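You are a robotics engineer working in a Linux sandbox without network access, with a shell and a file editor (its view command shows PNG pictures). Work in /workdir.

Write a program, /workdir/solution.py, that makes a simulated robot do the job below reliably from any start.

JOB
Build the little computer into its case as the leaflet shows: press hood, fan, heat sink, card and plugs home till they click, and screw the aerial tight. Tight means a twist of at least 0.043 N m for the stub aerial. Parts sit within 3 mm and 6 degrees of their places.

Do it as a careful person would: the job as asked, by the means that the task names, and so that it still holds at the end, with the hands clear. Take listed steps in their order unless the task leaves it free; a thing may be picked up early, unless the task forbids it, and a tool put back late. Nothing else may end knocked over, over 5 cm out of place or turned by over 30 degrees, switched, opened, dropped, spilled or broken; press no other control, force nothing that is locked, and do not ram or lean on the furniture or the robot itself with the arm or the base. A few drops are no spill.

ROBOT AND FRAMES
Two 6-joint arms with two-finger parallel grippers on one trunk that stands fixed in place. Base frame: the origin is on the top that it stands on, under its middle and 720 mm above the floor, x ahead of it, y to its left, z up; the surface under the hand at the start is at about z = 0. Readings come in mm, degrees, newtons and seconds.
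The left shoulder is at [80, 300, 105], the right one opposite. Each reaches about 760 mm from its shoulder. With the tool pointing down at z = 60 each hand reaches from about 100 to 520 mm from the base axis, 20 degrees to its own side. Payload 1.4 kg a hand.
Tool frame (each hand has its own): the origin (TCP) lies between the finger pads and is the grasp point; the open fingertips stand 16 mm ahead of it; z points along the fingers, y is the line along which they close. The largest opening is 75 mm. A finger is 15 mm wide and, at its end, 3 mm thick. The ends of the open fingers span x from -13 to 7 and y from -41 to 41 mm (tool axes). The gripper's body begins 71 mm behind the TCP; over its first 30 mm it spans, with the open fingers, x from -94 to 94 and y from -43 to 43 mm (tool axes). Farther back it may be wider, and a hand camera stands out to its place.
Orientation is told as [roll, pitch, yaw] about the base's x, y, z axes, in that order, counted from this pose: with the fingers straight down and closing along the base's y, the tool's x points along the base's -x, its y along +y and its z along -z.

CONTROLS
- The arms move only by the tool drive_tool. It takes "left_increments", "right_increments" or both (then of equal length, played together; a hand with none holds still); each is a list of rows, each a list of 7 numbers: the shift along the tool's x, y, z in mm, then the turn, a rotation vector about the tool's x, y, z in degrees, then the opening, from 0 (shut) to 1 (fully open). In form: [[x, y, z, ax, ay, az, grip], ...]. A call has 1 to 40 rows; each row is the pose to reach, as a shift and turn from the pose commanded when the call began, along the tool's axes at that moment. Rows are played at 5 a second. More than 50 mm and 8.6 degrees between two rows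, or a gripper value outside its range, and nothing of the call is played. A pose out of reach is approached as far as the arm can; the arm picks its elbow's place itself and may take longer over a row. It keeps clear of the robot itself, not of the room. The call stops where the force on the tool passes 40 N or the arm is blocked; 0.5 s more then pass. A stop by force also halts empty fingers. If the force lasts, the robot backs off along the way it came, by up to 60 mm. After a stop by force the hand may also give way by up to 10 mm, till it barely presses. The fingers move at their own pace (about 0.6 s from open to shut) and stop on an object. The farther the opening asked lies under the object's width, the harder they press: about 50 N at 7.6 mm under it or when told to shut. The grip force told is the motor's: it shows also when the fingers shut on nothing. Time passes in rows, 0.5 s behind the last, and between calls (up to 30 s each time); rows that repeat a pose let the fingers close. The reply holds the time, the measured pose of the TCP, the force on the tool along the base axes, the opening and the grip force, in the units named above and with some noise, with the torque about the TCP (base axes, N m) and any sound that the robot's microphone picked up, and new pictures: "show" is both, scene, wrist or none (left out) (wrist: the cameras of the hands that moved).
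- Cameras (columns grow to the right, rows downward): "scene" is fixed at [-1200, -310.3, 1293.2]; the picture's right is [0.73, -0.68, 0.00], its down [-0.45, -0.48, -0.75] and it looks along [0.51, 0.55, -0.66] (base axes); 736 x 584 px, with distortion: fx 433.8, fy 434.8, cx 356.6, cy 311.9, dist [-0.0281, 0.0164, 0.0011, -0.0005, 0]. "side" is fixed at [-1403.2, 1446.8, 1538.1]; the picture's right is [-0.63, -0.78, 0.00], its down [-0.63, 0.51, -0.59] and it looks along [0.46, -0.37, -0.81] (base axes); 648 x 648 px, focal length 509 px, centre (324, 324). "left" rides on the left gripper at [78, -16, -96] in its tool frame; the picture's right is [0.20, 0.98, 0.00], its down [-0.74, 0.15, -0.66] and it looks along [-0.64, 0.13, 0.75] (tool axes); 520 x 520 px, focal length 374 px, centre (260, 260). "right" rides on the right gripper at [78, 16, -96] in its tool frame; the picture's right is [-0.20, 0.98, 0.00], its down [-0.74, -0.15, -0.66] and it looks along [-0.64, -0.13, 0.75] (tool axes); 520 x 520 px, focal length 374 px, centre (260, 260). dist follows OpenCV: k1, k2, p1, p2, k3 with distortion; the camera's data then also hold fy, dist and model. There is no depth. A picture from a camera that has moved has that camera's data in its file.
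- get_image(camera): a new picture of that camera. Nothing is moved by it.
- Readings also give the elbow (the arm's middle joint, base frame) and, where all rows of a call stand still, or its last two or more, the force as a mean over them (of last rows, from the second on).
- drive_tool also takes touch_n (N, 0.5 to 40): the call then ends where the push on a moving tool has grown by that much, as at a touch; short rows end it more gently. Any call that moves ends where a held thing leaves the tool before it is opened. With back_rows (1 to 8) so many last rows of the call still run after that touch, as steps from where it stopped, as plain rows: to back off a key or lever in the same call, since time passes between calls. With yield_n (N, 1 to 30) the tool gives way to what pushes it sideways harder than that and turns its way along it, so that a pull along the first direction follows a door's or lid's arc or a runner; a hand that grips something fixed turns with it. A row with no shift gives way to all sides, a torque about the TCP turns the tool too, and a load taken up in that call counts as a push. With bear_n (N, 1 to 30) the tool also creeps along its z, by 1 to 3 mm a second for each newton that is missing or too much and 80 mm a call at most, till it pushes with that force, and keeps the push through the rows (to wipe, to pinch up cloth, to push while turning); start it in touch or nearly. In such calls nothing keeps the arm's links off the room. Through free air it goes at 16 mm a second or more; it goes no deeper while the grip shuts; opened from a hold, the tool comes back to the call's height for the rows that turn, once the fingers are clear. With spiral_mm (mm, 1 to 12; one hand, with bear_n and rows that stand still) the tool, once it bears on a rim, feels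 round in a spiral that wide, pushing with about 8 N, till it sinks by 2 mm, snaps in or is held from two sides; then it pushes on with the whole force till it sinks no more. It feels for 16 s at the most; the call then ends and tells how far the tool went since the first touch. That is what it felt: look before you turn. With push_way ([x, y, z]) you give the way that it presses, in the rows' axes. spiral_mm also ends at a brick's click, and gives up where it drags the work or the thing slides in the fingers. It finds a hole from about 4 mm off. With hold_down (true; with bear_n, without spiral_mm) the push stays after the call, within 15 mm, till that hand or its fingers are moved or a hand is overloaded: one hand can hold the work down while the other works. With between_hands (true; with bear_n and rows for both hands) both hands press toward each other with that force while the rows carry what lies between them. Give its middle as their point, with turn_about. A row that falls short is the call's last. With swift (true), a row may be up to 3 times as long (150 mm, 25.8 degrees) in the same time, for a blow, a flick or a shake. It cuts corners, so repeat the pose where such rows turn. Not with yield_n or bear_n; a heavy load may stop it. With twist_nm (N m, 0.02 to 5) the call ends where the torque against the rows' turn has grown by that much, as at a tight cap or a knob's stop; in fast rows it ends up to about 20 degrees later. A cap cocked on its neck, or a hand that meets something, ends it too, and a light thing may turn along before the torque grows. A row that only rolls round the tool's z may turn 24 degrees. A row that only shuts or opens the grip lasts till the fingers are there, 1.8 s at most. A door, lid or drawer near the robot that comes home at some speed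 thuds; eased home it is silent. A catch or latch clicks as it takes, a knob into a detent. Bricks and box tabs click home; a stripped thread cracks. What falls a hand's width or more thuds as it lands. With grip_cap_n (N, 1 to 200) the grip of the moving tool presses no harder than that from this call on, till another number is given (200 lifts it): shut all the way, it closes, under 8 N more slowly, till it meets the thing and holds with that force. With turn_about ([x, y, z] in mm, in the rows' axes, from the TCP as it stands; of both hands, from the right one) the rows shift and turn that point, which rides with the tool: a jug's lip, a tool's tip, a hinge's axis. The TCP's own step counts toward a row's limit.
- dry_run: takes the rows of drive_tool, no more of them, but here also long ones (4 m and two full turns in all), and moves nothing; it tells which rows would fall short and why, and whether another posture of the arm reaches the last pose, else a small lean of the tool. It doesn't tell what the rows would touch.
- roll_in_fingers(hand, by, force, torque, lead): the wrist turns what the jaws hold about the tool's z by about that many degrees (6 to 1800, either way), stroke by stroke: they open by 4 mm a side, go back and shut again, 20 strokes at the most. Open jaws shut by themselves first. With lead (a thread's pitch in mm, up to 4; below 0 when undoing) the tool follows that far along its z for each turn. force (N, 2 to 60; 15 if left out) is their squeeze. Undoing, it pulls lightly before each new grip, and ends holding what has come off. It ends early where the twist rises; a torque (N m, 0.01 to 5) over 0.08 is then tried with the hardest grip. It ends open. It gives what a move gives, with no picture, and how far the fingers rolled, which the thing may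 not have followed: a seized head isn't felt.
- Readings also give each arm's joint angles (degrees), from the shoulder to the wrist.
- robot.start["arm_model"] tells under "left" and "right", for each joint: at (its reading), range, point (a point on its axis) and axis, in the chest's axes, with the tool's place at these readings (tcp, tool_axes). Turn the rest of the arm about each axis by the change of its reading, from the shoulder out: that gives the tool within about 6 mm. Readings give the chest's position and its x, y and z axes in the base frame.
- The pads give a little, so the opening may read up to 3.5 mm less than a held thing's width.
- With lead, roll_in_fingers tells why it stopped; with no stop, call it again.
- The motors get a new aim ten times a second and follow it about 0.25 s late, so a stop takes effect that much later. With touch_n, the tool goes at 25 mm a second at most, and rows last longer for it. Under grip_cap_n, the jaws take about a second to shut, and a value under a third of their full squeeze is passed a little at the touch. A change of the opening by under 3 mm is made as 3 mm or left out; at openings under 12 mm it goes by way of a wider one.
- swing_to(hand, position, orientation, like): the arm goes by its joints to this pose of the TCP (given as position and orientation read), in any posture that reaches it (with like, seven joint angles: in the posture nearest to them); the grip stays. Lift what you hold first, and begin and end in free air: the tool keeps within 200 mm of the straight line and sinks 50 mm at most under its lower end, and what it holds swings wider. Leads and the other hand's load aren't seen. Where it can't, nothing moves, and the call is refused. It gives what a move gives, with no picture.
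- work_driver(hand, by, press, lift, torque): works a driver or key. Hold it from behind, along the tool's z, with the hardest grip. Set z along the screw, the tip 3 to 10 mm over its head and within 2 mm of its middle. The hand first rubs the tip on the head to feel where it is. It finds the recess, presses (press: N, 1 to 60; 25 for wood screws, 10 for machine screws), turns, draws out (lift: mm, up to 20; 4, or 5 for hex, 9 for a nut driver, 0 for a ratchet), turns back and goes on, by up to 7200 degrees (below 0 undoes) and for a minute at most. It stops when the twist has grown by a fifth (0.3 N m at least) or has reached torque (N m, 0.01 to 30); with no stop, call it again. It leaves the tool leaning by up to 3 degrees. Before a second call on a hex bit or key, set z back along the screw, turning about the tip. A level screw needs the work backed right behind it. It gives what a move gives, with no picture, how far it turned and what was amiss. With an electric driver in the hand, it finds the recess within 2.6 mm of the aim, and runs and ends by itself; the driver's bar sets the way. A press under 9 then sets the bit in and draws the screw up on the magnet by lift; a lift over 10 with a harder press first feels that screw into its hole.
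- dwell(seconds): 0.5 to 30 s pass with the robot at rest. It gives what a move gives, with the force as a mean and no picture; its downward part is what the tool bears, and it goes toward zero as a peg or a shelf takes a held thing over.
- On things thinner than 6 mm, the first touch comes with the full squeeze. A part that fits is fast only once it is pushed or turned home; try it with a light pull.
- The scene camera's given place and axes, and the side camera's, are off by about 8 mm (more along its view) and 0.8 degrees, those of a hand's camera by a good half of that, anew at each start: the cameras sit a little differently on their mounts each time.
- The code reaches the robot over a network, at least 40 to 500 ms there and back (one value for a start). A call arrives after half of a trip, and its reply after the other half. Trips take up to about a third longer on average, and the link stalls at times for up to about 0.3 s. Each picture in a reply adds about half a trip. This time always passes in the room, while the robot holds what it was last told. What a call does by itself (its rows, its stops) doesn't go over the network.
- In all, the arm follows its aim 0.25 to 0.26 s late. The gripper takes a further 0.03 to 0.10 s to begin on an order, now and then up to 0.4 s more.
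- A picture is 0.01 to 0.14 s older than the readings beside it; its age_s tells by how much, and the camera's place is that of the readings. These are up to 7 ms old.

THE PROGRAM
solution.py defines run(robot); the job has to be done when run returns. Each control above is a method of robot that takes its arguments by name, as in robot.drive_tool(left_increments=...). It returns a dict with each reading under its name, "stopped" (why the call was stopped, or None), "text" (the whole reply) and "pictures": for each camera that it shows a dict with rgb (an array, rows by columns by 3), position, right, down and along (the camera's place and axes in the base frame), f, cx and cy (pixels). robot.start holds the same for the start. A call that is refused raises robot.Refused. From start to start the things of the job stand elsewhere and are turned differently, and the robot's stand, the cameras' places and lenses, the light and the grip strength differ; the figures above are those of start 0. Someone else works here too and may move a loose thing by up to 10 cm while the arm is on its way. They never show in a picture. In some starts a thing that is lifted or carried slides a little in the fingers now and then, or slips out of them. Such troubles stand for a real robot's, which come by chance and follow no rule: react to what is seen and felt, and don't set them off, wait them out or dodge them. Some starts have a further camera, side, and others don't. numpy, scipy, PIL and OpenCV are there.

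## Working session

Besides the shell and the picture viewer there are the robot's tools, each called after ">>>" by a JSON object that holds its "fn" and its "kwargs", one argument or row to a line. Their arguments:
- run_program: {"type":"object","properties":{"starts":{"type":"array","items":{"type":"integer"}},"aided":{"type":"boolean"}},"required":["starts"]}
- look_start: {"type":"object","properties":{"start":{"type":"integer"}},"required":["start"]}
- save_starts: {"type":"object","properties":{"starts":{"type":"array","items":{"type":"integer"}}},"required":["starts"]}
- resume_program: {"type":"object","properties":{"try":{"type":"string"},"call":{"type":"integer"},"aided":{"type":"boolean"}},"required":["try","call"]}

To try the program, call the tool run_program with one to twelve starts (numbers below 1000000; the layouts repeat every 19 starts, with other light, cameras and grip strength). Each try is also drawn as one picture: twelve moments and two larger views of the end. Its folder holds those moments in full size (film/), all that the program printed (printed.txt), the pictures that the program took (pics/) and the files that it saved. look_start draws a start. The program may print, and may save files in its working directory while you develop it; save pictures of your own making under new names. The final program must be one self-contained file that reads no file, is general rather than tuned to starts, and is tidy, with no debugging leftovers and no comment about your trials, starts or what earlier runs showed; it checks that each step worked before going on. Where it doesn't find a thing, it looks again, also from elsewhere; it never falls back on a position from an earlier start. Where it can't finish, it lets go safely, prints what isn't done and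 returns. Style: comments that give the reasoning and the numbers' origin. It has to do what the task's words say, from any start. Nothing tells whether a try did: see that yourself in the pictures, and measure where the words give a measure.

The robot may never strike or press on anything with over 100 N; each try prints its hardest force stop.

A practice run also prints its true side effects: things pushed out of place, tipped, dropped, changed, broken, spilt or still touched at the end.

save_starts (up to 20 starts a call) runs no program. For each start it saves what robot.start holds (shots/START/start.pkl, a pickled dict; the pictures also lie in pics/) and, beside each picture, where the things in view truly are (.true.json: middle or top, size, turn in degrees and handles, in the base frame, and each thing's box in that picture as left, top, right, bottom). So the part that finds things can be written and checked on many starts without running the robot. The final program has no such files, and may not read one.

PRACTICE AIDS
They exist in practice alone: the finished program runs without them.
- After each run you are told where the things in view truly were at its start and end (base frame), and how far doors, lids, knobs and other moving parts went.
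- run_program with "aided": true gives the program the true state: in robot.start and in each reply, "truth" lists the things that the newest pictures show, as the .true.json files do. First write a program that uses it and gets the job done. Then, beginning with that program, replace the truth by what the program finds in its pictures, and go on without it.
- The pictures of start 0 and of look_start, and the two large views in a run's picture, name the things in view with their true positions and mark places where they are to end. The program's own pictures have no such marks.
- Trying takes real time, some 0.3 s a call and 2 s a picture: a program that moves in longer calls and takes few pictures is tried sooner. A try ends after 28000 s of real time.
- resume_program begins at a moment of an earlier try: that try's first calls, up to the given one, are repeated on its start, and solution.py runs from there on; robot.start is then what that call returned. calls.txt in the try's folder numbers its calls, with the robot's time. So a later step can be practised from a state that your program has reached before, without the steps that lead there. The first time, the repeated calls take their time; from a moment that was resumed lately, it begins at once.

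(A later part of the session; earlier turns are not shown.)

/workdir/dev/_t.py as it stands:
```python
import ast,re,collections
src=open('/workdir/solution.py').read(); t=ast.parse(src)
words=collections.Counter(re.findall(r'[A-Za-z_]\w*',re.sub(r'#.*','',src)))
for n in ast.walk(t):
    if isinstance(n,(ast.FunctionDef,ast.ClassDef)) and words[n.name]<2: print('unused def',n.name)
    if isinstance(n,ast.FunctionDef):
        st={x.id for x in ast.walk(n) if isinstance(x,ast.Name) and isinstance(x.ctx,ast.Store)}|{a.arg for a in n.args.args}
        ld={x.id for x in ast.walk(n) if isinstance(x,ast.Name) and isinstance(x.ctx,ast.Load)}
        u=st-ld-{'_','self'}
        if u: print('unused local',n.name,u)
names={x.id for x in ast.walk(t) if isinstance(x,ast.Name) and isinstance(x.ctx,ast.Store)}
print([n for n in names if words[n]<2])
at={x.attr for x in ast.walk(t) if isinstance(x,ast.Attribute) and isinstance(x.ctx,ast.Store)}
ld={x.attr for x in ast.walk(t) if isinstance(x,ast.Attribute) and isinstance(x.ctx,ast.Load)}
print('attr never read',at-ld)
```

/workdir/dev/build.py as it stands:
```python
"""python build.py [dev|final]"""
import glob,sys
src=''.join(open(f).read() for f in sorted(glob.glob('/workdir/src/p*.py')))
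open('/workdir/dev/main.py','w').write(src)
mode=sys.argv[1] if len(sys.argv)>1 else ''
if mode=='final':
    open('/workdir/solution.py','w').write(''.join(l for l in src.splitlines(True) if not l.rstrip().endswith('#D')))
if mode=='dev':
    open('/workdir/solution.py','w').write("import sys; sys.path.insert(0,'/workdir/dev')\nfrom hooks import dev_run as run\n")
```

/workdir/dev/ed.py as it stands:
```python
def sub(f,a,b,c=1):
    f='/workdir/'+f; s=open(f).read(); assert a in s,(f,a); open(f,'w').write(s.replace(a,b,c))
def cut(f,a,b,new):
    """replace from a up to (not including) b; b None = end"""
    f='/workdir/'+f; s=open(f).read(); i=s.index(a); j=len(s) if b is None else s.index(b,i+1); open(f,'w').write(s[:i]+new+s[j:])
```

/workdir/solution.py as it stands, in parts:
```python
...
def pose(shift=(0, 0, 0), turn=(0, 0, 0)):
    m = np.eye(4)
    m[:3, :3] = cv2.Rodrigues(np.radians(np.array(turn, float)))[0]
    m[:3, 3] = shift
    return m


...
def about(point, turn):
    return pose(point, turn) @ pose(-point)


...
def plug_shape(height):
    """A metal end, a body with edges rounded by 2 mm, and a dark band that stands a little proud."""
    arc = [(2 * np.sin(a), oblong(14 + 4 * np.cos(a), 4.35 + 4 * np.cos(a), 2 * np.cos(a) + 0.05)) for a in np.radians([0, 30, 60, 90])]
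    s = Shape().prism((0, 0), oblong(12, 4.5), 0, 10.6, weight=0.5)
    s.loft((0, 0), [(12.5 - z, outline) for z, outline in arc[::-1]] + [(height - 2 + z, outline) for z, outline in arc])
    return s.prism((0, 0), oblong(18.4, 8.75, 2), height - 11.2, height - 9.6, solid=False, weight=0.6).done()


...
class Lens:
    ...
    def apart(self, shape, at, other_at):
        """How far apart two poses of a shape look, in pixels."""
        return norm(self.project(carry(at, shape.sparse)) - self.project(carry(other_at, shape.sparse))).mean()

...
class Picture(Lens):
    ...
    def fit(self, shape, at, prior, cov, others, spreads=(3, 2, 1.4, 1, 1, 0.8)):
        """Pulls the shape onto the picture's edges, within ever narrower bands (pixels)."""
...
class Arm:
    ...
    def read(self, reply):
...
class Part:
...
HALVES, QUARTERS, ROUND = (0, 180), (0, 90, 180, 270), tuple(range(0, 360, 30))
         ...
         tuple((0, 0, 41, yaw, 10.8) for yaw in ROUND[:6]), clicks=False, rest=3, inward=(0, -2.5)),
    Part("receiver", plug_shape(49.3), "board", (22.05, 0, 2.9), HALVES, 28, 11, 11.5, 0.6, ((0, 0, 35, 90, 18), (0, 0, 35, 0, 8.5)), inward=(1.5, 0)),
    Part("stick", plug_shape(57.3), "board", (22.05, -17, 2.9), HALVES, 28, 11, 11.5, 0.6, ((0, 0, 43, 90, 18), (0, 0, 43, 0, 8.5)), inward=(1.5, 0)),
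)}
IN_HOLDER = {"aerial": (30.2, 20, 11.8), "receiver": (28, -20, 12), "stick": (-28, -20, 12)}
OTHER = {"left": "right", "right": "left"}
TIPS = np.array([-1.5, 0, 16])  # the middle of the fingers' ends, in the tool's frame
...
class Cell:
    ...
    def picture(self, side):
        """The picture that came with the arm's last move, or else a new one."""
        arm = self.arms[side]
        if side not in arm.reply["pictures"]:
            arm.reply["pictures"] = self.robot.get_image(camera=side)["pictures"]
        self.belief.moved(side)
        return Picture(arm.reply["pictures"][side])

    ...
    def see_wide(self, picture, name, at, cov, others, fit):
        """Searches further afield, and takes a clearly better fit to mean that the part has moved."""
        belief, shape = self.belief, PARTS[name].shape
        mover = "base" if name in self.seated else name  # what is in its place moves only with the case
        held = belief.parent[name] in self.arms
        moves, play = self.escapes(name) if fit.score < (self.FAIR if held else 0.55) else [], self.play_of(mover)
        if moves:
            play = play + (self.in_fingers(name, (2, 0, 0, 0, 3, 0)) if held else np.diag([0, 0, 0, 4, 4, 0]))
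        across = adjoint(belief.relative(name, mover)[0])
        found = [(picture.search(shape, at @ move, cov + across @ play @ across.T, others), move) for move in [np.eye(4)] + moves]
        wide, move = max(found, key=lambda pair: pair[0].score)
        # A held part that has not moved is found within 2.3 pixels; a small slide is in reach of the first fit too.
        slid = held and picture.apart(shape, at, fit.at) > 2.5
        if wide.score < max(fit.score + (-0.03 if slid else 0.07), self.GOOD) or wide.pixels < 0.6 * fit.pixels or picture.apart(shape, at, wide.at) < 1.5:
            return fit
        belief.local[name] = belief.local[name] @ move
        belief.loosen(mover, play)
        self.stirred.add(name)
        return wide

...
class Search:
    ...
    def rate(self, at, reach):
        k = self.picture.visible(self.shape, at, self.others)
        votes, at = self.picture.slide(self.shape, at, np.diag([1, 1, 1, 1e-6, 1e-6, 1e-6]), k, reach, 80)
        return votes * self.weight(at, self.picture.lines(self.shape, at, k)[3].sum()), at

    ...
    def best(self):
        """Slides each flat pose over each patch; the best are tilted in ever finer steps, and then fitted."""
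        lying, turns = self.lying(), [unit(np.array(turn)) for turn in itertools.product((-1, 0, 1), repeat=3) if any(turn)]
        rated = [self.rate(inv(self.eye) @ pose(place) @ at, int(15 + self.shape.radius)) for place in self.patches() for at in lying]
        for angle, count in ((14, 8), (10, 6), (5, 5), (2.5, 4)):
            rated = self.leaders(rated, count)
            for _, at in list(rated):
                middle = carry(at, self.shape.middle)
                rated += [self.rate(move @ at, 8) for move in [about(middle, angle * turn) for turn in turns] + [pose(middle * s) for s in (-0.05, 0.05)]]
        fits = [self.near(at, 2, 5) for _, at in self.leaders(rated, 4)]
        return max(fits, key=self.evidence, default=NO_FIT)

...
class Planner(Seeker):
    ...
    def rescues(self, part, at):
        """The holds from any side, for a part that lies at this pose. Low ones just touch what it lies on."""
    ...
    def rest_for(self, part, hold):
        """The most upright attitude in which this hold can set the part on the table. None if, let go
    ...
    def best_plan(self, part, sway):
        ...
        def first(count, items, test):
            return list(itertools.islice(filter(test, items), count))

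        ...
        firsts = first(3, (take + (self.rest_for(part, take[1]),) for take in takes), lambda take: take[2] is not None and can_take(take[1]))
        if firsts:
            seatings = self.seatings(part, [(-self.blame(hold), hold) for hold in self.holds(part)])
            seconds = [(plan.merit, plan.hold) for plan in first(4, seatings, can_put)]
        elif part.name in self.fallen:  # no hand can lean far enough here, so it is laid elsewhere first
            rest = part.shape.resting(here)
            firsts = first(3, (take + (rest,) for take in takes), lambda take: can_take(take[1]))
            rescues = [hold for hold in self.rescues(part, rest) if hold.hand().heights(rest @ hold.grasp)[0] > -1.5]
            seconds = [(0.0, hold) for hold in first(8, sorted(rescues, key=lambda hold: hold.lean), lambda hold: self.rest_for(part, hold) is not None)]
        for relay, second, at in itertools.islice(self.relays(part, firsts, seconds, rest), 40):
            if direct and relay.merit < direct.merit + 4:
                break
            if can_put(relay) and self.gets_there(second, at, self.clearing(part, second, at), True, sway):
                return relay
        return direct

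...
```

```bash
cd /workdir/dev; grep -n "wide.score < max\|rated += \[self.rate(move\|seconds = \[(0.0, hold)" ../src/*.py | cut -c1-60; cat > _e.py <<'E'
from ed import *
import glob
def where(s): return [f[len('/workdir/'):] for f in glob.glob('/workdir/src/p*.py') if s in open(f).read()][0]
def do(a,b): sub(where(a),a,b,1)
do('''        if wide.score < max(fit.score + (-0.03 if slid else 0.07), self.GOOD) or wide.pixels < 0.6 * fit.pixels or picture.apart(shape, at, wide.at) < 1.5:
''','''        needed = max(fit.score + (-0.03 if slid else 0.07), self.GOOD)
        if wide.score < needed or wide.pixels < 0.6 * fit.pixels or picture.apart(shape, at, wide.at) < 1.5:
''')
do('''                rated += [self.rate(move @ at, 8) for move in [about(middle, angle * turn) for turn in turns] + [pose(middle * s) for s in (-0.05, 0.05)]]
''','''                moves = [about(middle, angle * turn) for turn in turns] + [pose(middle * s) for s in (-0.05, 0.05)]
                rated += [self.rate(move @ at, 8) for move in moves]
''')
do('''            seconds = [(0.0, hold) for hold in first(8, sorted(rescues, key=lambda hold: hold.lean), lambda hold: self.rest_for(part, hold) is not None)]
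''','''            rescues.sort(key=lambda hold: hold.lean)
            seconds = [(0.0, hold) for hold in first(8, rescues, lambda hold: self.rest_for(part, hold) is not None)]
''')
do('''    Part("receiver", plug_shape(49.3), "board", (22.05, 0, 2.9), HALVES, 28, 11, 11.5, 0.6, ((0, 0, 35, 90, 18), (0, 0, 35, 0, 8.5)), inward=(1.5, 0)),
    Part("stick", plug_shape(57.3), "board", (22.05, -17, 2.9), HALVES, 28, 11, 11.5, 0.6, ((0, 0, 43, 90, 18), (0, 0, 43, 0, 8.5)), inward=(1.5, 0)),
''','''    Part("receiver", plug_shape(49.3), "board", (22.05, 0, 2.9), HALVES, 28, 11, 11.5, 0.6,
         ((0, 0, 35, 90, 18), (0, 0, 35, 0, 8.5)), inward=(1.5, 0)),
    Part("stick", plug_shape(57.3), "board", (22.05, -17, 2.9), HALVES, 28, 11, 11.5, 0.6,
         ((0, 0, 43, 90, 18), (0, 0, 43, 0, 8.5)), inward=(1.5, 0)),
''')
E
python _e.py && python build.py final && python _t.py; cd ..; grep -n "moves\b" solution.py | head -20; grep -n "needed" solution.py; awk 'length>150 {print NR": "$0}' solution.py; md5sum solution.py; rm -rf dev/src_043; cp -r src dev/src_043
```

```text
../src/p4_cell.py:155:        if wide.score < max(fit.score 
../src/p5z_seek.py:70:                rated += [self.rate(mo
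../src/p6_plan.py:209:            seconds = [(0.0, hold) for
[]
attr never read set()
465:        """How each sample moves along its normal, in pixels, for a small motion of the shape."""
533:        moves = np.stack([self.slopes(points, np.tile(way, (len(points), 1)), at) @ root for way in np.eye(2)], 1)
534:        reach = int(np.clip(3 * np.linalg.norm(moves.mean(0), 2), 4, 70))
537:        _, sizes, ways = np.linalg.svd((moves - moves.mean(0)).reshape(-1, 6) / np.sqrt(len(points)), False)
572:    JERK = 0.3  # a joint that breaks loose jumps about this far: smaller moves are left out
583:        # the elbow is straight, and near that small moves of the tool need large ones of the joints.
734:        moves = np.diff(way, axis=0)
735:        ahead = self.LAG * np.clip(3 * moves / (np.abs(moves).mean(0) + 1e-9), -1, 1)
736:        return np.where(np.abs(moves).sum(0) > self.JERK, way[1:] + ahead, way[0])
739:        """How a point of the tool moves with each joint, in mm a degree."""
836:        """How the frame moves, in the table's axes, with each number of the state."""
848:        """The pose of b in a, and how it moves with the state."""
1014:        """Larger moves than play_of allows: a held part swings about the closing line, and one in
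1025:        mover = "base" if name in self.seated else name  # what is in its place moves only with the case
1027:        moves, play = self.escapes(name) if fit.score < (self.FAIR if held else 0.55) else [], self.play_of(mover)
1028:        if moves:
1031:        found = [(picture.search(shape, at @ move, cov + across @ play @ across.T, others), move) for move in [np.eye(4)] + moves]
1466:                moves = [about(middle, angle * turn) for turn in turns] + [pose(middle * s) for s in (-0.05, 0.05)]
1467:                rated += [self.rate(move @ at, 8) for move in moves]
1035:        needed = max(fit.score + (-0.03 if slid else 0.07), self.GOOD)
1036:        if wide.score < needed or wide.pixels < 0.6 * fit.pixels or picture.apart(shape, at, wide.at) < 1.5:
3577b8faa859ffd5258675cbb940a650  solution.py
```

>>> {"fn": "run_program", "kwargs": {
  "starts": [1000,1001,1002,1003,1004,1005,1006,1007,1008,1009,1010,1011]
}}

```text
start 1000: the program ran to its end; ended at 809 s after 2001 calls; force stops 0; side effects: none; picture: runs/043_start1000/film.png
truly, at the start (base frame, mm): case base middle [183.0, 33.0, 12.0], turned 178.0 degrees; computer board middle [34.0, 153.0, 9.0], turned 120.0 degrees; heat sink middle [334.0, 50.0, 9.0], turned -85.0 degrees; servo card middle [149.0, -291.0, 13.0], turned 51.0 degrees; case hood middle [326.0, 154.0, 22.0], turned -93.0 degrees; cooling fan middle [128.0, -94.0, 8.0], turned 126.0 degrees; stub aerial middle [291.0, -216.0, 58.0], turned -95.0 degrees; trackball receiver middle [251.0, -210.0, 37.0], turned -95.0 degrees; memory stick middle [256.0, -155.0, 41.0], turned -95.0 degrees; plug holder middle [273.0, -184.0, 11.0], turned -95.0 degrees; trackball ball middle [219.0, -317.0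, 25.0], turned -13.0 degrees; small dish middle [219.0, -317.0, 11.0], turned -115.0 degrees; wrist rest middle [257.0, 430.0, 12.0], turned 0.0 degrees; leaflet middle [512.0, -95.0, 118.0], turned -86.0 degrees; small dish middle [182.0, 345.0, 11.0], turned -90.0 degrees; key cap middle [297.0, 520.0, 8.0], turned -90.0 degrees
truly, at the end (base frame, mm): case base middle [183.0, 33.0, 12.0], turned 178.0 degrees; computer board middle [183.0, 32.0, 25.0], turned 177.0 degrees; heat sink middle [202.0, 39.0, 27.0], turned -3.0 degrees; case hood middle [183.0, 33.0, 32.0], turned 178.0 degrees; cooling fan middle [202.0, 40.0, 56.0], turned 178.0 degrees; stub aerial middle [157.0, 16.0, 71.0], turned 27.0 degrees; trackball receiver middle [161.0, 33.0, 45.0], turned -3.0 degrees; memory stick middle [162.0, 50.0, 49.0], turned -3.0 degrees; trackball ball middle [219.0, -317.0, 25.0], turned -13.0 degrees; small dish middle [219.0, -317.0, 11.0], turned -115.0 degrees; wrist rest middle [257.0, 430.0, 12.0], turned 0.0 degrees; small dish middle [182.0, 345.0, 11.0], turned -90.0 degrees; key cap middle [297.0, 520.0, 8.0], turned -90.0 degrees; plug holder middle [275.0, -183.0, 11.0], turned -95.0 degrees; key switch middle [237.0, 535.0, 11.0], turned -90.0 degrees; switch board middle [172.0, 545.0, 7.0], turned -90.0 degrees
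Trouble with the board: the left arm would fall short.
Trouble with the board: the right arm would fall short.
Trouble with the board: the right arm would fall short.
Done: all parts are in, and the aerial is tight.

start 1001: the program ran to its end; ended at 861 s after 644 calls; force stops 0; side effects: none; picture: runs/043_start1001/film.png
truly, at the start (base frame, mm): case base middle [260.0, 138.0, 12.0], turned -93.0 degrees; computer board middle [104.0, 124.0, 9.0], turned 127.0 degrees; heat sink middle [89.0, -3.0, 9.0], turned -131.0 degrees; servo card middle [146.0, 258.0, 13.0], turned -12.0 degrees; case hood middle [408.0, 375.0, 22.0], turned 112.0 degrees; cooling fan middle [294.0, -1.0, 8.0], turned -7.0 degrees; stub aerial middle [235.0, -94.0, 58.0], turned -88.0 degrees; trackball receiver middle [195.0, -94.0, 37.0], turned -88.0 degrees; memory stick middle [193.0, -38.0, 41.0], turned -88.0 degrees; trackball ball middle [317.0, -227.0, 25.0], turned 45.0 degrees; small dish middle [317.0, -227.0, 11.0], turned -57.0 degrees; leaflet middle [473.0, 64.0, 118.0], turned -89.0 degrees; small dish middle [182.0, 445.0, 11.0], turned -90.0 degrees; wrist rest middle [257.0, 530.0, 12.0], turned 0.0 degrees; plug holder middle [214.0, -65.0, 11.0], turned -88.0 degrees; key cap middle [297.0, 620.0, 8.0], turned -90.0 degrees
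truly, at the end (base frame, mm): case base middle [260.0, 138.0, 12.0], turned -93.0 degrees; computer board middle [260.0, 137.0, 25.0], turned -93.0 degrees; case hood middle [260.0, 138.0, 32.0], turned -93.0 degrees; cooling fan middle [253.0, 156.0, 56.0], turned -3.0 degrees; stub aerial middle [277.0, 110.0, 71.0], turned 147.0 degrees; trackball receiver middle [259.0, 115.0, 45.0], turned 86.0 degrees; memory stick middle [242.0, 116.0, 49.0], turned -93.0 degrees; trackball ball middle [317.0, -227.0, 25.0], turned 45.0 degrees; small dish middle [182.0, 445.0, 11.0], turned -90.0 degrees; small dish middle [317.0, -227.0, 11.0], turned -57.0 degrees; wrist rest middle [257.0, 530.0, 12.0], turned 0.0 degrees; key cap middle [297.0, 620.0, 8.0], turned -90.0 degrees; plug holder middle [214.0, -65.0, 11.0], turned -88.0 degrees; switch board middle [172.0, 645.0, 7.0], turned -90.0 degrees; key cap middle [297.0, 685.0, 8.0], turned -90.0 degrees; leaflet middle [473.0, 64.0, 118.0], turned -89.0 degrees
Done: all parts are in, and the aerial is tight.

start 1002: the program ran to its end; ended at 616 s after 608 calls; force stops 0; side effects: none; picture: runs/043_start1002/film.png
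truly, at the start (base frame, mm): case base middle [268.0, 28.0, 12.0], turned 98.0 degrees; computer board middle [126.0, 24.0, 9.0], turned 46.0 degrees; heat sink middle [202.0, 144.0, 9.0], turned -172.0 degrees; servo card middle [175.0, -88.0, 13.0], turned 143.0 degrees; case hood middle [433.0, 323.0, 22.0], turned 70.0 degrees; cooling fan middle [122.0, -134.0, 8.0], turned -18.0 degrees; stub aerial middle [237.0, -215.0, 58.0], turned -100.0 degrees; trackball receiver middle [198.0, -206.0, 37.0], turned -100.0 degrees; memory stick middle [207.0, -151.0, 41.0], turned -100.0 degrees; trackball ball middle [265.0, -320.0, 25.0], turned 50.0 degrees; small dish middle [265.0, -320.0, 11.0], turned -52.0 degrees; wrist rest middle [257.0, 430.0, 12.0], turned 0.0 degrees; plug holder middle [222.0, -182.0, 11.0], turned -100.0 degrees; small dish middle [182.0, 345.0, 11.0], turned -90.0 degrees; key cap middle [297.0, 520.0, 8.0], turned -90.0 degrees; leaflet middle [466.0, 17.0, 118.0], turned -89.0 degrees
truly, at the end (base frame, mm): case base middle [268.0, 28.0, 12.0], turned 98.0 degrees; computer board middle [268.0, 27.0, 25.0], turned 98.0 degrees; heat sink middle [279.0, 10.0, 27.0], turned -172.0 degrees; servo card middle [251.0, 11.0, 31.0], turned 98.0 degrees; case hood middle [268.0, 28.0, 32.0], turned 98.0 degrees; cooling fan middle [279.0, 11.0, 56.0], turned 98.0 degrees; stub aerial middle [247.0, 51.0, 71.0], turned -23.0 degrees; trackball receiver middle [265.0, 49.0, 45.0], turned -82.0 degrees; memory stick middle [282.0, 52.0, 49.0], turned 98.0 degrees; trackball ball middle [265.0, -320.0, 25.0], turned 50.0 degrees; small dish middle [265.0, -320.0, 11.0], turned -52.0 degrees; wrist rest middle [257.0, 430.0, 12.0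], turned 0.0 degrees; small dish middle [182.0, 345.0, 11.0], turned -90.0 degrees; plug holder middle [222.0, -185.0, 11.0], turned -98.0 degrees; key cap middle [297.0, 520.0, 8.0], turned -90.0 degrees; key switch middle [237.0, 535.0, 11.0], turned -90.0 degrees
Done: all parts are in, and the aerial is tight.

start 1003: the program ran to its end; ended at 614 s after 519 calls; force stops 0; side effects: none; picture: runs/043_start1003/film.png
truly, at the start (base frame, mm): case base middle [338.0, -267.0, 12.0], turned -100.0 degrees; computer board middle [94.0, -101.0, 9.0], turned -136.0 degrees; heat sink middle [345.0, -384.0, 9.0], turned 60.0 degrees; servo card middle [341.0, -448.0, 13.0], turned 144.0 degrees; case hood middle [349.0, -32.0, 22.0], turned -69.0 degrees; cooling fan middle [210.0, -206.0, 8.0], turned -173.0 degrees; stub aerial middle [279.0, -473.0, 58.0], turned -91.0 degrees; trackball receiver middle [239.0, -470.0, 37.0], turned -91.0 degrees; memory stick middle [241.0, -414.0, 41.0], turned -91.0 degrees; resin ball middle [427.0, 335.0, 33.0], turned -90.0 degrees; trackball ball middle [149.0, -539.0, 25.0], turned 2.0 degrees; small dish middle [149.0, -539.0, 11.0], turned -100.0 degrees; key cap middle [347.0, 270.0, 8.0], turned -90.0 degrees; ball rest middle [427.0, 335.0, 6.0], turned -90.0 degrees; key cap middle [347.0, 335.0, 8.0], turned -90.0 degrees; key switch middle [287.0, 285.0, 11.0], turned -90.0 degrees
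truly, at the end (base frame, mm): case base middle [338.0, -267.0, 12.0], turned -100.0 degrees; computer board middle [338.0, -267.0, 25.0], turned -100.0 degrees; heat sink middle [334.0, -248.0, 27.0], turned 80.0 degrees; servo card middle [360.0, -257.0, 31.0], turned -101.0 degrees; case hood middle [338.0, -267.0, 32.0], turned -100.0 degrees; cooling fan middle [333.0, -248.0, 56.0], turned 80.0 degrees; stub aerial middle [352.0, -296.0, 71.0], turned -99.0 degrees; trackball receiver middle [335.0, -289.0, 45.0], turned 77.0 degrees; memory stick middle [318.0, -286.0, 49.0], turned -100.0 degrees; key switch middle [287.0, 340.0, 11.0], turned -90.0 degrees; key switch middle [287.0, 285.0, 11.0], turned -90.0 degrees; switch board middle [222.0, 295.0, 7.0], turned -90.0 degrees; plug holder middle [261.0, -444.0, 11.0], turned -91.0 degrees; key cap middle [347.0, 335.0, 8.0], turned -90.0 degrees; key cap middle [347.0, 270.0, 8.0], turned -90.0 degrees; trackball base middle [311.0, 480.0, 36.0], turned -90.0 degrees
Done: all parts are in, and the aerial is tight.

start 1004: the program ran to its end; ended at 761 s after 744 calls; force stops 0; side effects: none; picture: runs/043_start1004/film.png
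truly, at the start (base frame, mm): case base middle [309.0, 2.0, 12.0], turned -72.0 degrees; computer board middle [190.0, 149.0, 9.0], turned 154.0 degrees; heat sink middle [429.0, 179.0, 9.0], turned -139.0 degrees; servo card middle [304.0, -116.0, 13.0], turned 37.0 degrees; case hood middle [396.0, 311.0, 22.0], turned -173.0 degrees; cooling fan middle [388.0, -255.0, 8.0], turned 163.0 degrees; stub aerial middle [267.0, -200.0, 58.0], turned -90.0 degrees; trackball receiver middle [227.0, -197.0, 37.0], turned -90.0 degrees; memory stick middle [227.0, -141.0, 41.0], turned -90.0 degrees; wrist rest middle [307.0, 430.0, 12.0], turned 0.0 degrees; small dish middle [232.0, 345.0, 11.0], turned -90.0 degrees; plug holder middle [247.0, -170.0, 11.0], turned -90.0 degrees; trackball ball middle [177.0, -280.0, 25.0], turned 9.0 degrees; small dish middle [177.0, -280.0, 11.0], turned -93.0 degrees; key cap middle [347.0, 520.0, 8.0], turned -90.0 degrees; leaflet middle [575.0, -88.0, 118.0], turned -86.0 degrees
truly, at the end (base frame, mm): case base middle [309.0, 3.0, 12.0], turned -72.0 degrees; computer board middle [310.0, 2.0, 25.0], turned -71.0 degrees; heat sink middle [296.0, 17.0, 27.0], turned 109.0 degrees; servo card middle [323.0, 22.0, 31.0], turned 110.0 degrees; case hood middle [309.0, 3.0, 32.0], turned -72.0 degrees; cooling fan middle [296.0, 17.0, 56.0], turned -161.0 degrees; stub aerial middle [335.0, -17.0, 71.0], turned -71.0 degrees; trackball receiver middle [317.0, -18.0, 45.0], turned -69.0 degrees; memory stick middle [301.0, -24.0, 49.0], turned -72.0 degrees; small dish middle [232.0, 345.0, 11.0], turned -90.0 degrees; trackball ball middle [177.0, -280.0, 25.0], turned 9.0 degrees; wrist rest middle [307.0, 430.0, 12.0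], turned 0.0 degrees; small dish middle [177.0, -280.0, 11.0], turned -93.0 degrees; plug holder middle [246.0, -170.0, 11.0], turned -90.0 degrees; key cap middle [347.0, 520.0, 8.0], turned -90.0 degrees; switch board middle [222.0, 545.0, 7.0], turned -90.0 degrees
Trouble with the card: the card is not where it was.
Done: all parts are in, and the aerial is tight.

start 1005: the program ran to its end; ended at 590 s after 539 calls; force stops 0; side effects: none; picture: runs/043_start1005/film.png
truly, at the start (base frame, mm): case base middle [319.0, 64.0, 12.0], turned -94.0 degrees; computer board middle [303.0, 258.0, 9.0], turned -99.0 degrees; heat sink middle [375.0, 227.0, 9.0], turned -37.0 degrees; servo card middle [162.0, 171.0, 13.0], turned -101.0 degrees; case hood middle [460.0, 301.0, 22.0], turned -168.0 degrees; cooling fan middle [217.0, 49.0, 8.0], turned -46.0 degrees; stub aerial middle [277.0, -163.0, 58.0], turned -76.0 degrees; memory stick middle [224.0, -116.0, 41.0], turned -76.0 degrees; trackball ball middle [208.0, -263.0, 25.0], turned 3.0 degrees; small dish middle [232.0, 395.0, 11.0], turned -90.0 degrees; small dish middle [208.0, -263.0, 11.0], turned -99.0 degrees; wrist rest middle [307.0, 480.0, 12.0], turned 0.0 degrees; plug holder middle [251.0, -139.0, 11.0], turned -76.0 degrees; leaflet middle [559.0, -42.0, 118.0], turned -79.0 degrees; key cap middle [347.0, 570.0, 8.0], turned -90.0 degrees; key switch middle [287.0, 585.0, 11.0], turned -90.0 degrees
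truly, at the end (base frame, mm): case base middle [319.0, 64.0, 12.0], turned -94.0 degrees; computer board middle [319.0, 64.0, 25.0], turned -94.0 degrees; heat sink middle [313.0, 82.0, 27.0], turned -4.0 degrees; case hood middle [319.0, 64.0, 32.0], turned -94.0 degrees; cooling fan middle [312.0, 82.0, 56.0], turned -94.0 degrees; stub aerial middle [335.0, 36.0, 71.0], turned -124.0 degrees; memory stick middle [301.0, 43.0, 49.0], turned 85.0 degrees; small dish middle [232.0, 395.0, 11.0], turned -90.0 degrees; trackball ball middle [208.0, -263.0, 25.0], turned 3.0 degrees; small dish middle [208.0, -263.0, 11.0], turned -99.0 degrees; wrist rest middle [307.0, 480.0, 12.0], turned 0.0 degrees; plug holder middle [252.0, -138.0, 11.0], turned -76.0 degrees; key switch middle [287.0, 585.0, 11.0], turned -90.0 degrees; key cap middle [347.0, 570.0, 8.0], turned -90.0 degrees; switch board middle [222.0, 595.0, 7.0], turned -90.0 degrees; key switch middle [287.0, 640.0, 11.0], turned -90.0 degrees
Done: all parts are in, and the aerial is tight.

start 1006: the program ran to its end; ended at 624 s after 529 calls; force stops 0; side effects: none; picture: runs/043_start1006/film.png
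truly, at the start (base frame, mm): case base middle [258.0, -10.0, 12.0], turned -174.0 degrees; computer board middle [101.0, 115.0, 9.0], turned 54.0 degrees; heat sink middle [137.0, -121.0, 9.0], turned -17.0 degrees; servo card middle [271.0, -294.0, 13.0], turned -169.0 degrees; case hood middle [335.0, 210.0, 22.0], turned -40.0 degrees; cooling fan middle [210.0, -189.0, 8.0], turned 139.0 degrees; stub aerial middle [335.0, -192.0, 58.0], turned -83.0 degrees; trackball receiver middle [295.0, -195.0, 37.0], turned -83.0 degrees; memory stick middle [288.0, -139.0, 41.0], turned -83.0 degrees; wrist rest middle [257.0, 330.0, 12.0], turned 0.0 degrees; key cap middle [297.0, 420.0, 8.0], turned -90.0 degrees; plug holder middle [311.0, -164.0, 11.0], turned -83.0 degrees; leaflet middle [534.0, -153.0, 118.0], turned -97.0 degrees; resin ball middle [377.0, 485.0, 33.0], turned -90.0 degrees; ball rest middle [377.0, 485.0, 6.0], turned -90.0 degrees; trackball ball middle [217.0, -385.0, 25.0], turned 31.0 degrees
truly, at the end (base frame, mm): case base middle [258.0, -10.0, 12.0], turned -174.0 degrees; computer board middle [257.0, -10.0, 25.0], turned -174.0 degrees; heat sink middle [274.0, 0.0, 27.0], turned 6.0 degrees; servo card middle [273.0, -27.0, 31.0], turned -174.0 degrees; case hood middle [258.0, -10.0, 32.0], turned -174.0 degrees; cooling fan middle [275.0, 0.0, 56.0], turned -84.0 degrees; stub aerial middle [233.0, -31.0, 71.0], turned 156.0 degrees; trackball receiver middle [235.0, -12.0, 45.0], turned 7.0 degrees; memory stick middle [233.0, 5.0, 49.0], turned 6.0 degrees; trackball ball middle [217.0, -385.0, 25.0], turned 31.0 degrees; wrist rest middle [257.0, 330.0, 12.0], turned 0.0 degrees; small dish middle [217.0, -385.0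, 11.0], turned -71.0 degrees; key cap middle [297.0, 420.0, 8.0], turned -90.0 degrees; key switch middle [237.0, 435.0, 11.0], turned -90.0 degrees; small dish middle [182.0, 245.0, 11.0], turned -90.0 degrees; switch board middle [172.0, 445.0, 7.0], turned -90.0 degrees
Done: all parts are in, and the aerial is tight.

start 1007: the program ran to its end; ended at 623 s after 545 calls; force stops 0; side effects: none; picture: runs/043_start1007/film.png
truly, at the start (base frame, mm): case base middle [347.0, 18.0, 12.0], turned -91.0 degrees; computer board middle [77.0, 140.0, 9.0], turned 129.0 degrees; heat sink middle [415.0, 247.0, 9.0], turned -121.0 degrees; servo card middle [214.0, 29.0, 13.0], turned 20.0 degrees; case hood middle [297.0, 203.0, 22.0], turned 93.0 degrees; cooling fan middle [159.0, -54.0, 8.0], turned -70.0 degrees; trackball receiver middle [272.0, -209.0, 37.0], turned -99.0 degrees; memory stick middle [281.0, -154.0, 41.0], turned -99.0 degrees; wrist rest middle [307.0, 430.0, 12.0], turned 0.0 degrees; plug holder middle [296.0, -185.0, 11.0], turned -99.0 degrees; small dish middle [232.0, 345.0, 11.0], turned -90.0 degrees; small dish middle [221.0, -330.0, 11.0], turned -92.0 degrees; leaflet middle [533.0, -109.0, 118.0], turned -90.0 degrees; key cap middle [347.0, 520.0, 8.0], turned -90.0 degrees; resin ball middle [427.0, 585.0, 33.0], turned -90.0 degrees; ball rest middle [427.0, 585.0, 6.0], turned -90.0 degrees
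truly, at the end (base frame, mm): case base middle [347.0, 18.0, 12.0], turned -91.0 degrees; computer board middle [346.0, 18.0, 25.0], turned -91.0 degrees; heat sink middle [339.0, 36.0, 27.0], turned 179.0 degrees; servo card middle [366.0, 32.0, 31.0], turned 88.0 degrees; case hood middle [347.0, 18.0, 32.0], turned -91.0 degrees; cooling fan middle [339.0, 36.0, 56.0], turned -91.0 degrees; stub aerial middle [364.0, -8.0, 71.0], turned -151.0 degrees; trackball receiver middle [346.0, -4.0, 45.0], turned -92.0 degrees; memory stick middle [329.0, -4.0, 49.0], turned -92.0 degrees; trackball ball middle [221.0, -330.0, 25.0], turned 10.0 degrees; small dish middle [232.0, 345.0, 11.0], turned -90.0 degrees; small dish middle [221.0, -330.0, 11.0], turned -92.0 degrees; wrist rest middle [307.0, 430.0, 12.0], turned 0.0 degrees; plug holder middle [297.0, -185.0, 11.0], turned -99.0 degrees; key cap middle [347.0, 520.0, 8.0], turned -90.0 degrees; switch board middle [222.0, 545.0, 7.0], turned -90.0 degrees
Done: all parts are in, and the aerial is tight.

start 1008: the program ran to its end; ended at 647 s after 623 calls; force stops 0; side effects: none; picture: runs/043_start1008/film.png
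truly, at the start (base frame, mm): case base middle [288.0, -62.0, 12.0], turned -103.0 degrees; computer board middle [90.0, 26.0, 9.0], turned -87.0 degrees; heat sink middle [249.0, 114.0, 9.0], turned 117.0 degrees; servo card middle [148.0, -135.0, 13.0], turned 64.0 degrees; case hood middle [355.0, 101.0, 22.0], turned 152.0 degrees; cooling fan middle [166.0, -46.0, 8.0], turned -168.0 degrees; stub aerial middle [243.0, -259.0, 58.0], turned -104.0 degrees; trackball receiver middle [204.0, -248.0, 37.0], turned -104.0 degrees; memory stick middle [218.0, -193.0, 41.0], turned -104.0 degrees; trackball ball middle [354.0, -361.0, 25.0], turned 16.0 degrees; small dish middle [354.0, -361.0, 11.0], turned -86.0 degrees; wrist rest middle [307.0, 380.0, 12.0], turned 0.0 degrees; small dish middle [232.0, 295.0, 11.0], turned -90.0 degrees; key cap middle [347.0, 470.0, 8.0], turned -90.0 degrees; plug holder middle [231.0, -225.0, 11.0], turned -104.0 degrees; resin ball middle [427.0, 535.0, 33.0], turned -90.0 degrees
truly, at the end (base frame, mm): case base middle [288.0, -62.0, 12.0], turned -103.0 degrees; computer board middle [289.0, -62.0, 25.0], turned -103.0 degrees; heat sink middle [285.0, -43.0, 27.0], turned -13.0 degrees; servo card middle [310.0, -53.0, 31.0], turned 77.0 degrees; case hood middle [288.0, -62.0, 32.0], turned -103.0 degrees; cooling fan middle [285.0, -42.0, 56.0], turned 166.0 degrees; stub aerial middle [300.0, -91.0, 71.0], turned -73.0 degrees; trackball receiver middle [284.0, -83.0, 45.0], turned 77.0 degrees; memory stick middle [267.0, -80.0, 49.0], turned 77.0 degrees; wrist rest middle [307.0, 380.0, 12.0], turned 0.0 degrees; small dish middle [232.0, 295.0, 11.0], turned -90.0 degrees; trackball ball middle [354.0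, -361.0, 25.0], turned 16.0 degrees; small dish middle [354.0, -361.0, 11.0], turned -86.0 degrees; plug holder middle [231.0, -225.0, 11.0], turned -104.0 degrees; key cap middle [347.0, 470.0, 8.0], turned -90.0 degrees; switch board middle [222.0, 495.0, 7.0], turned -90.0 degrees
Done: all parts are in, and the aerial is tight.

start 1009: the program ran to its end; ended at 658 s after 620 calls; force stops 0; side effects: none; picture: runs/043_start1009/film.png
truly, at the start (base frame, mm): case base middle [305.0, 17.0, 12.0], turned -1.0 degrees; computer board middle [170.0, 184.0, 9.0], turned -71.0 degrees; heat sink middle [117.0, 58.0, 9.0], turned -34.0 degrees; servo card middle [350.0, -176.0, 13.0], turned 155.0 degrees; case hood middle [450.0, 308.0, 22.0], turned 88.0 degrees; cooling fan middle [216.0, -222.0, 8.0], turned -62.0 degrees; stub aerial middle [255.0, -139.0, 58.0], turned -85.0 degrees; trackball receiver middle [215.0, -141.0, 37.0], turned -85.0 degrees; memory stick middle [210.0, -85.0, 41.0], turned -85.0 degrees; trackball ball middle [347.0, -312.0, 25.0], turned -2.0 degrees; small dish middle [347.0, -312.0, 11.0], turned -104.0 degrees; small dish middle [232.0, 395.0, 11.0], turned -90.0 degrees; wrist rest middle [307.0, 480.0, 12.0], turned 0.0 degrees; plug holder middle [233.0, -111.0, 11.0], turned -85.0 degrees; key cap middle [347.0, 570.0, 8.0], turned -90.0 degrees; key switch middle [287.0, 585.0, 11.0], turned -90.0 degrees
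truly, at the end (base frame, mm): case base middle [305.0, 17.0, 12.0], turned -1.0 degrees; computer board middle [305.0, 17.0, 25.0], turned -1.0 degrees; heat sink middle [287.0, 10.0, 27.0], turned -1.0 degrees; servo card middle [291.0, 37.0, 31.0], turned 179.0 degrees; case hood middle [305.0, 17.0, 32.0], turned -1.0 degrees; cooling fan middle [287.0, 9.0, 56.0], turned 89.0 degrees; stub aerial middle [331.0, 35.0, 71.0], turned -121.0 degrees; trackball receiver middle [327.0, 17.0, 45.0], turned 1.0 degrees; memory stick middle [326.0, 0.0, 49.0], turned 179.0 degrees; small dish middle [232.0, 395.0, 11.0], turned -90.0 degrees; trackball ball middle [347.0, -312.0, 25.0], turned -2.0 degrees; small dish middle [347.0, -312.0, 11.0], turned -104.0 degrees; wrist rest middle [307.0, 480.0, 12.0], turned 0.0 degrees; key cap middle [347.0, 570.0, 8.0], turned -90.0 degrees; key switch middle [287.0, 585.0, 11.0], turned -90.0 degrees; plug holder middle [233.0, -112.0, 11.0], turned -85.0 degrees
Trouble with the board: the board is not where it was.
Done: all parts are in, and the aerial is tight.

start 1010: the program ran to its end; ended at 887 s after 701 calls; force stops 0; side effects: none; picture: runs/043_start1010/film.png
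truly, at the start (base frame, mm): case base middle [328.0, -59.0, 12.0], turned 72.0 degrees; computer board middle [212.0, 98.0, 9.0], turned 114.0 degrees; servo card middle [255.0, -199.0, 13.0], turned -174.0 degrees; case hood middle [377.0, 143.0, 22.0], turned -61.0 degrees; cooling fan middle [182.0, -151.0, 8.0], turned -61.0 degrees; stub aerial middle [321.0, -328.0, 58.0], turned -86.0 degrees; trackball receiver middle [281.0, -329.0, 37.0], turned -86.0 degrees; memory stick middle [277.0, -273.0, 41.0], turned -86.0 degrees; wrist rest middle [307.0, 330.0, 12.0], turned 0.0 degrees; plug holder middle [299.0, -300.0, 11.0], turned -86.0 degrees; key cap middle [347.0, 420.0, 8.0], turned -90.0 degrees; trackball ball middle [331.0, -426.0, 25.0], turned 39.0 degrees; small dish middle [331.0, -426.0, 11.0], turned -63.0 degrees; leaflet middle [552.0, -179.0, 118.0], turned -87.0 degrees; small dish middle [232.0, 245.0, 11.0], turned -90.0 degrees; key switch middle [287.0, 435.0, 11.0], turned -90.0 degrees
truly, at the end (base frame, mm): case base middle [328.0, -59.0, 12.0], turned 72.0 degrees; computer board middle [327.0, -60.0, 25.0], turned 72.0 degrees; heat sink middle [329.0, -79.0, 27.0], turned 162.0 degrees; servo card middle [305.0, -67.0, 31.0], turned -108.0 degrees; case hood middle [328.0, -59.0, 32.0], turned 72.0 degrees; cooling fan middle [330.0, -79.0, 56.0], turned -108.0 degrees; stub aerial middle [318.0, -29.0, 71.0], turned 132.0 degrees; trackball receiver middle [334.0, -39.0, 45.0], turned 72.0 degrees; memory stick middle [350.0, -44.0, 49.0], turned 72.0 degrees; wrist rest middle [307.0, 330.0, 12.0], turned 0.0 degrees; plug holder middle [298.0, -300.0, 11.0], turned -86.0 degrees; trackball ball middle [331.0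, -426.0, 25.0], turned 39.0 degrees; key switch middle [287.0, 435.0, 11.0], turned -90.0 degrees; switch board middle [222.0, 445.0, 7.0], turned -90.0 degrees; small dish middle [331.0, -426.0, 11.0], turned -63.0 degrees; key cap middle [347.0, 420.0, 8.0], turned -90.0 degrees
Trouble with the fan: the fan is not where it was.
Done: all parts are in, and the aerial is tight.

start 1011: the program ran to its end; ended at 671 s after 483 calls; force stops 0; side effects: none; picture: runs/043_start1011/film.png
truly, at the start (base frame, mm): case base middle [152.0, -57.0, 12.0], turned 107.0 degrees; computer board middle [205.0, 189.0, 9.0], turned 73.0 degrees; heat sink middle [318.0, 150.0, 9.0], turned -54.0 degrees; servo card middle [314.0, 73.0, 13.0], turned 52.0 degrees; case hood middle [390.0, 264.0, 22.0], turned 69.0 degrees; cooling fan middle [335.0, -31.0, 8.0], turned 18.0 degrees; stub aerial middle [325.0, -169.0, 58.0], turned -96.0 degrees; trackball receiver middle [285.0, -162.0, 37.0], turned -96.0 degrees; memory stick middle [291.0, -107.0, 41.0], turned -96.0 degrees; trackball ball middle [337.0, -336.0, 25.0], turned -6.0 degrees; small dish middle [337.0, -336.0, 11.0], turned -108.0 degrees; wrist rest middle [307.0, 380.0, 12.0], turned 0.0 degrees; small dish middle [232.0, 295.0, 11.0], turned -90.0 degrees; key cap middle [347.0, 470.0, 8.0], turned -90.0 degrees; leaflet middle [548.0, -141.0, 118.0], turned -79.0 degrees; plug holder middle [308.0, -137.0, 11.0], turned -96.0 degrees
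truly, at the end (base frame, mm): case base middle [153.0, -57.0, 12.0], turned 107.0 degrees; computer board middle [152.0, -57.0, 25.0], turned 107.0 degrees; servo card middle [138.0, -76.0, 31.0], turned -73.0 degrees; case hood middle [153.0, -57.0, 32.0], turned 107.0 degrees; cooling fan middle [165.0, -72.0, 56.0], turned 17.0 degrees; stub aerial middle [127.0, -38.0, 71.0], turned 167.0 degrees; trackball receiver middle [146.0, -36.0, 45.0], turned -73.0 degrees; memory stick middle [162.0, -31.0, 49.0], turned -72.0 degrees; trackball ball middle [337.0, -336.0, 25.0], turned -6.0 degrees; wrist rest middle [307.0, 380.0, 12.0], turned 0.0 degrees; small dish middle [232.0, 295.0, 11.0], turned -90.0 degrees; small dish middle [337.0, -336.0, 11.0], turned -108.0 degrees; key cap middle [347.0, 470.0, 8.0], turned -90.0 degrees; switch board middle [222.0, 495.0, 7.0], turned -90.0 degrees; key cap middle [347.0, 535.0, 8.0], turned -90.0 degrees; plug holder middle [310.0, -136.0, 11.0], turned -96.0 degrees
Done: all parts are in, and the aerial is tight.
```

```bash
cd /workdir; ls runs/043_start1000 runs/043_start1000/film; cat runs/043_start1000/printed.txt; awk '{print $2,$3,$4,$5}' runs/043_start1000/calls.txt | head -5; sed -n 1,60p runs/043_start1000/calls.txt | cut -c1-200; wc -l runs/043_start1000/calls.txt
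```

```text
runs/043_start1000:
calls.txt
film
film.png
pics
printed.txt
solution.py

runs/043_start1000/film:
00_0s.png
01_41s.png
02_81s.png
03_102s.png
04_141s.png
05_196s.png
06_272s.png
07_380s.png
08_525s.png
09_615s.png
10_727s.png
11_809s.png
Trouble with the board: the left arm would fall short.
Trouble with the board: the right arm would fall short.
Trouble with the board: the right arm would fall short.
Done: all parts are in, and the aerial is tight.
0.4 s dry_run 
1.8 s drive_tool 
1.8 s dry_run 
3.3 s drive_tool 
3.3 s dry_run 
1 0.4 s dry_run
2 1.8 s drive_tool
3 1.8 s dry_run
4 3.3 s drive_tool
5 3.3 s dry_run
6 3.4 s dry_run
7 6.4 s drive_tool
8 7.3 s dry_run
9 7.3 s dry_run
10 9.1 s drive_tool
11 10.1 s dry_run
12 10.2 s dry_run
13 11.7 s drive_tool
14 12.7 s dry_run
15 12.8 s dry_run
16 14.5 s drive_tool
17 15.2 s dry_run
18 15.3 s dry_run
19 16.9 s drive_tool
20 17.6 s dry_run
21 17.7 s dry_run
22 26.1 s drive_tool
23 26.9 s dry_run
24 26.9 s dry_run
25 28.7 s drive_tool
26 29.5 s dry_run
27 29.5 s dry_run
28 34.3 s drive_tool
29 34.4 s dry_run
30 34.5 s dry_run
31 37.4 s drive_tool
32 38.7 s dry_run
33 38.7 s dry_run
34 40.5 s drive_tool
35 41.7 s dry_run
36 41.8 s dry_run
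37 43.4 s drive_tool
38 44.2 s dry_run
39 44.3 s dry_run
40 46.0 s drive_tool
41 46.7 s dry_run
42 46.8 s dry_run
43 48.3 s drive_tool
44 49.1 s dry_run
45 49.2 s dry_run
46 57.6 s drive_tool
47 58.5 s dry_run
48 58.6 s dry_run
49 60.3 s drive_tool
50 61.0 s dry_run
51 61.1 s dry_run
52 65.9 s drive_tool
53 66.7 s dry_run
54 66.7 s dry_run
55 66.8 s dry_run
56 66.9 s dry_run
57 66.9 s dry_run
58 67.0 s dry_run
59 67.1 s dry_run
60 67.3 s dry_run
2001 runs/043_start1000/calls.txt
```

View /workdir/runs/043_start1000/film.png

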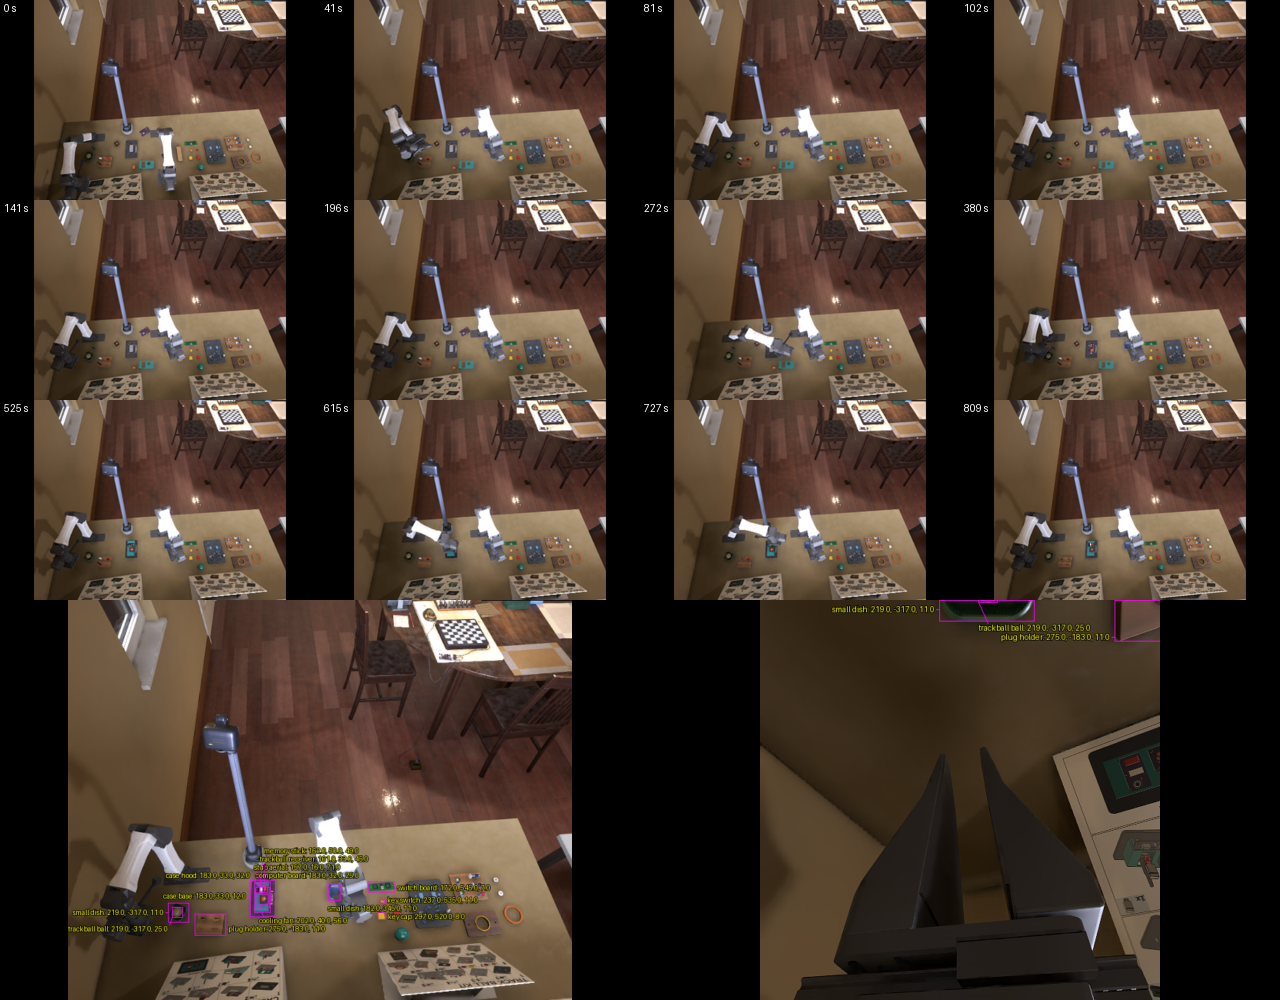

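```bash
cd /workdir; cp solution.py dev/final_043.py; grep -n "fall short" -B32 -A12 src/*.py | cut -d- -f2- | cut -c1-200 | head -150; awk '{print $4}' runs/043_start1000/calls.txt | uniq -c | sort -rn | head
```

```text
78-    def read(self, reply):
79-        self.reply = reply
80-        self.clicks += any(line.startswith("heard") and ("snap" in line or "click" in line) for line in reply["text"].splitlines())
81-        roll, pitch, yaw = reply[self.side + "_orientation"]
82-        turned = flat(yaw=yaw) @ pose(turn=(0, pitch, 0)) @ pose(turn=(roll, 0, 0))
83-        self.tool = pose(reply[self.side + "_position"]) @ turned @ DOWN
84-        listed = np.array(reply[self.side + "_joint angles"])[self.JOINTS]
85-        solved = self.solve(self.tool, listed)  # the pose is told more finely than the angles
86-        self.joints = listed if solved is None else solved
87-        self.opening = reply[self.side + "_opening"]
88-
89-    def push(self):
90-        """The upward force on the tool; friction alone shows as up to 4 N."""
91-        return self.reply[self.side + "_ft_force"][2]
92-
93-    def aimed(self):
94-        joints = self.solve(self.aim, self.joints)
95-        return self.joints if joints is None else joints
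96-
97-    def rows(self, poses):
98-        rows = [np.zeros(6)]
99-        for goal in poses:
100-            row = diff(self.aim, goal)
101-            # Beyond half a turn, the rotation vector must go on growing and not flip round.
102-            row[3:] = min(row[3:], row[3:] - 360 * unit(row[3:]), key=lambda turn: norm(turn - rows[-1][3:]))
103-            rows.append(row)
104-        return {self.side + "_increments": [row.tolist() + [self.grip] for row in rows[1:]]}
105-
106-    def passes(self, poses):
107-        """Asks the arm whether it could play these poses, clear of its stops and of the robot itself."""
108-        some = poses[::-int(np.ceil(len(poses) / 40))][::-1]
109-        try:
src/p3_arm.py:110:            return "fall short" not in self.robot.dry_run(**self.rows(some))["text"]
111-        except self.robot.Refused:
112-            return False
113-
114-    def drive(self, poses, grip=None, **options):
115-        """Plays the poses as rows; tells whether all were played. Rows count from the pose last
116-        commanded, which is not told, so it is kept in aim, and guessed anew after any stop."""
117-        if any(goal is not self.aim for goal in poses) and not self.passes(poses):
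118-            print("   DRY", self.robot.dry)  #D
src/p3_arm.py:119:            raise Trouble(f"the {self.side} arm would fall short")
120-        self.grip = self.grip if grip is None else float(np.clip(grip, 0, 1))
121-        show = options.pop("show", "none")
122-        for first in range(0, len(poses), 40):
123-            part = poses[first:first + 40]
124-            options["show"] = show if first + 40 >= len(poses) else "none"
125-            try:
126-                self.read(self.robot.drive_tool(**self.rows(part), **options))
127-            except self.robot.Refused as refusal:
128-                raise Trouble(f"a move was refused: {refusal}") from refusal
129-            self.aim = part[-1]
130-            if self.reply["stopped"] or "out of reach" in self.reply["text"]:
131-                self.aim, self.doubt = self.tool, 1.0
    500 dry_run
    488 dry_run
    199 dry_run
    116 dry_run
     77 dry_run
     20 dry_run
      8 dry_run
      8 dry_run
      8 dry_run
      8 dry_run
```

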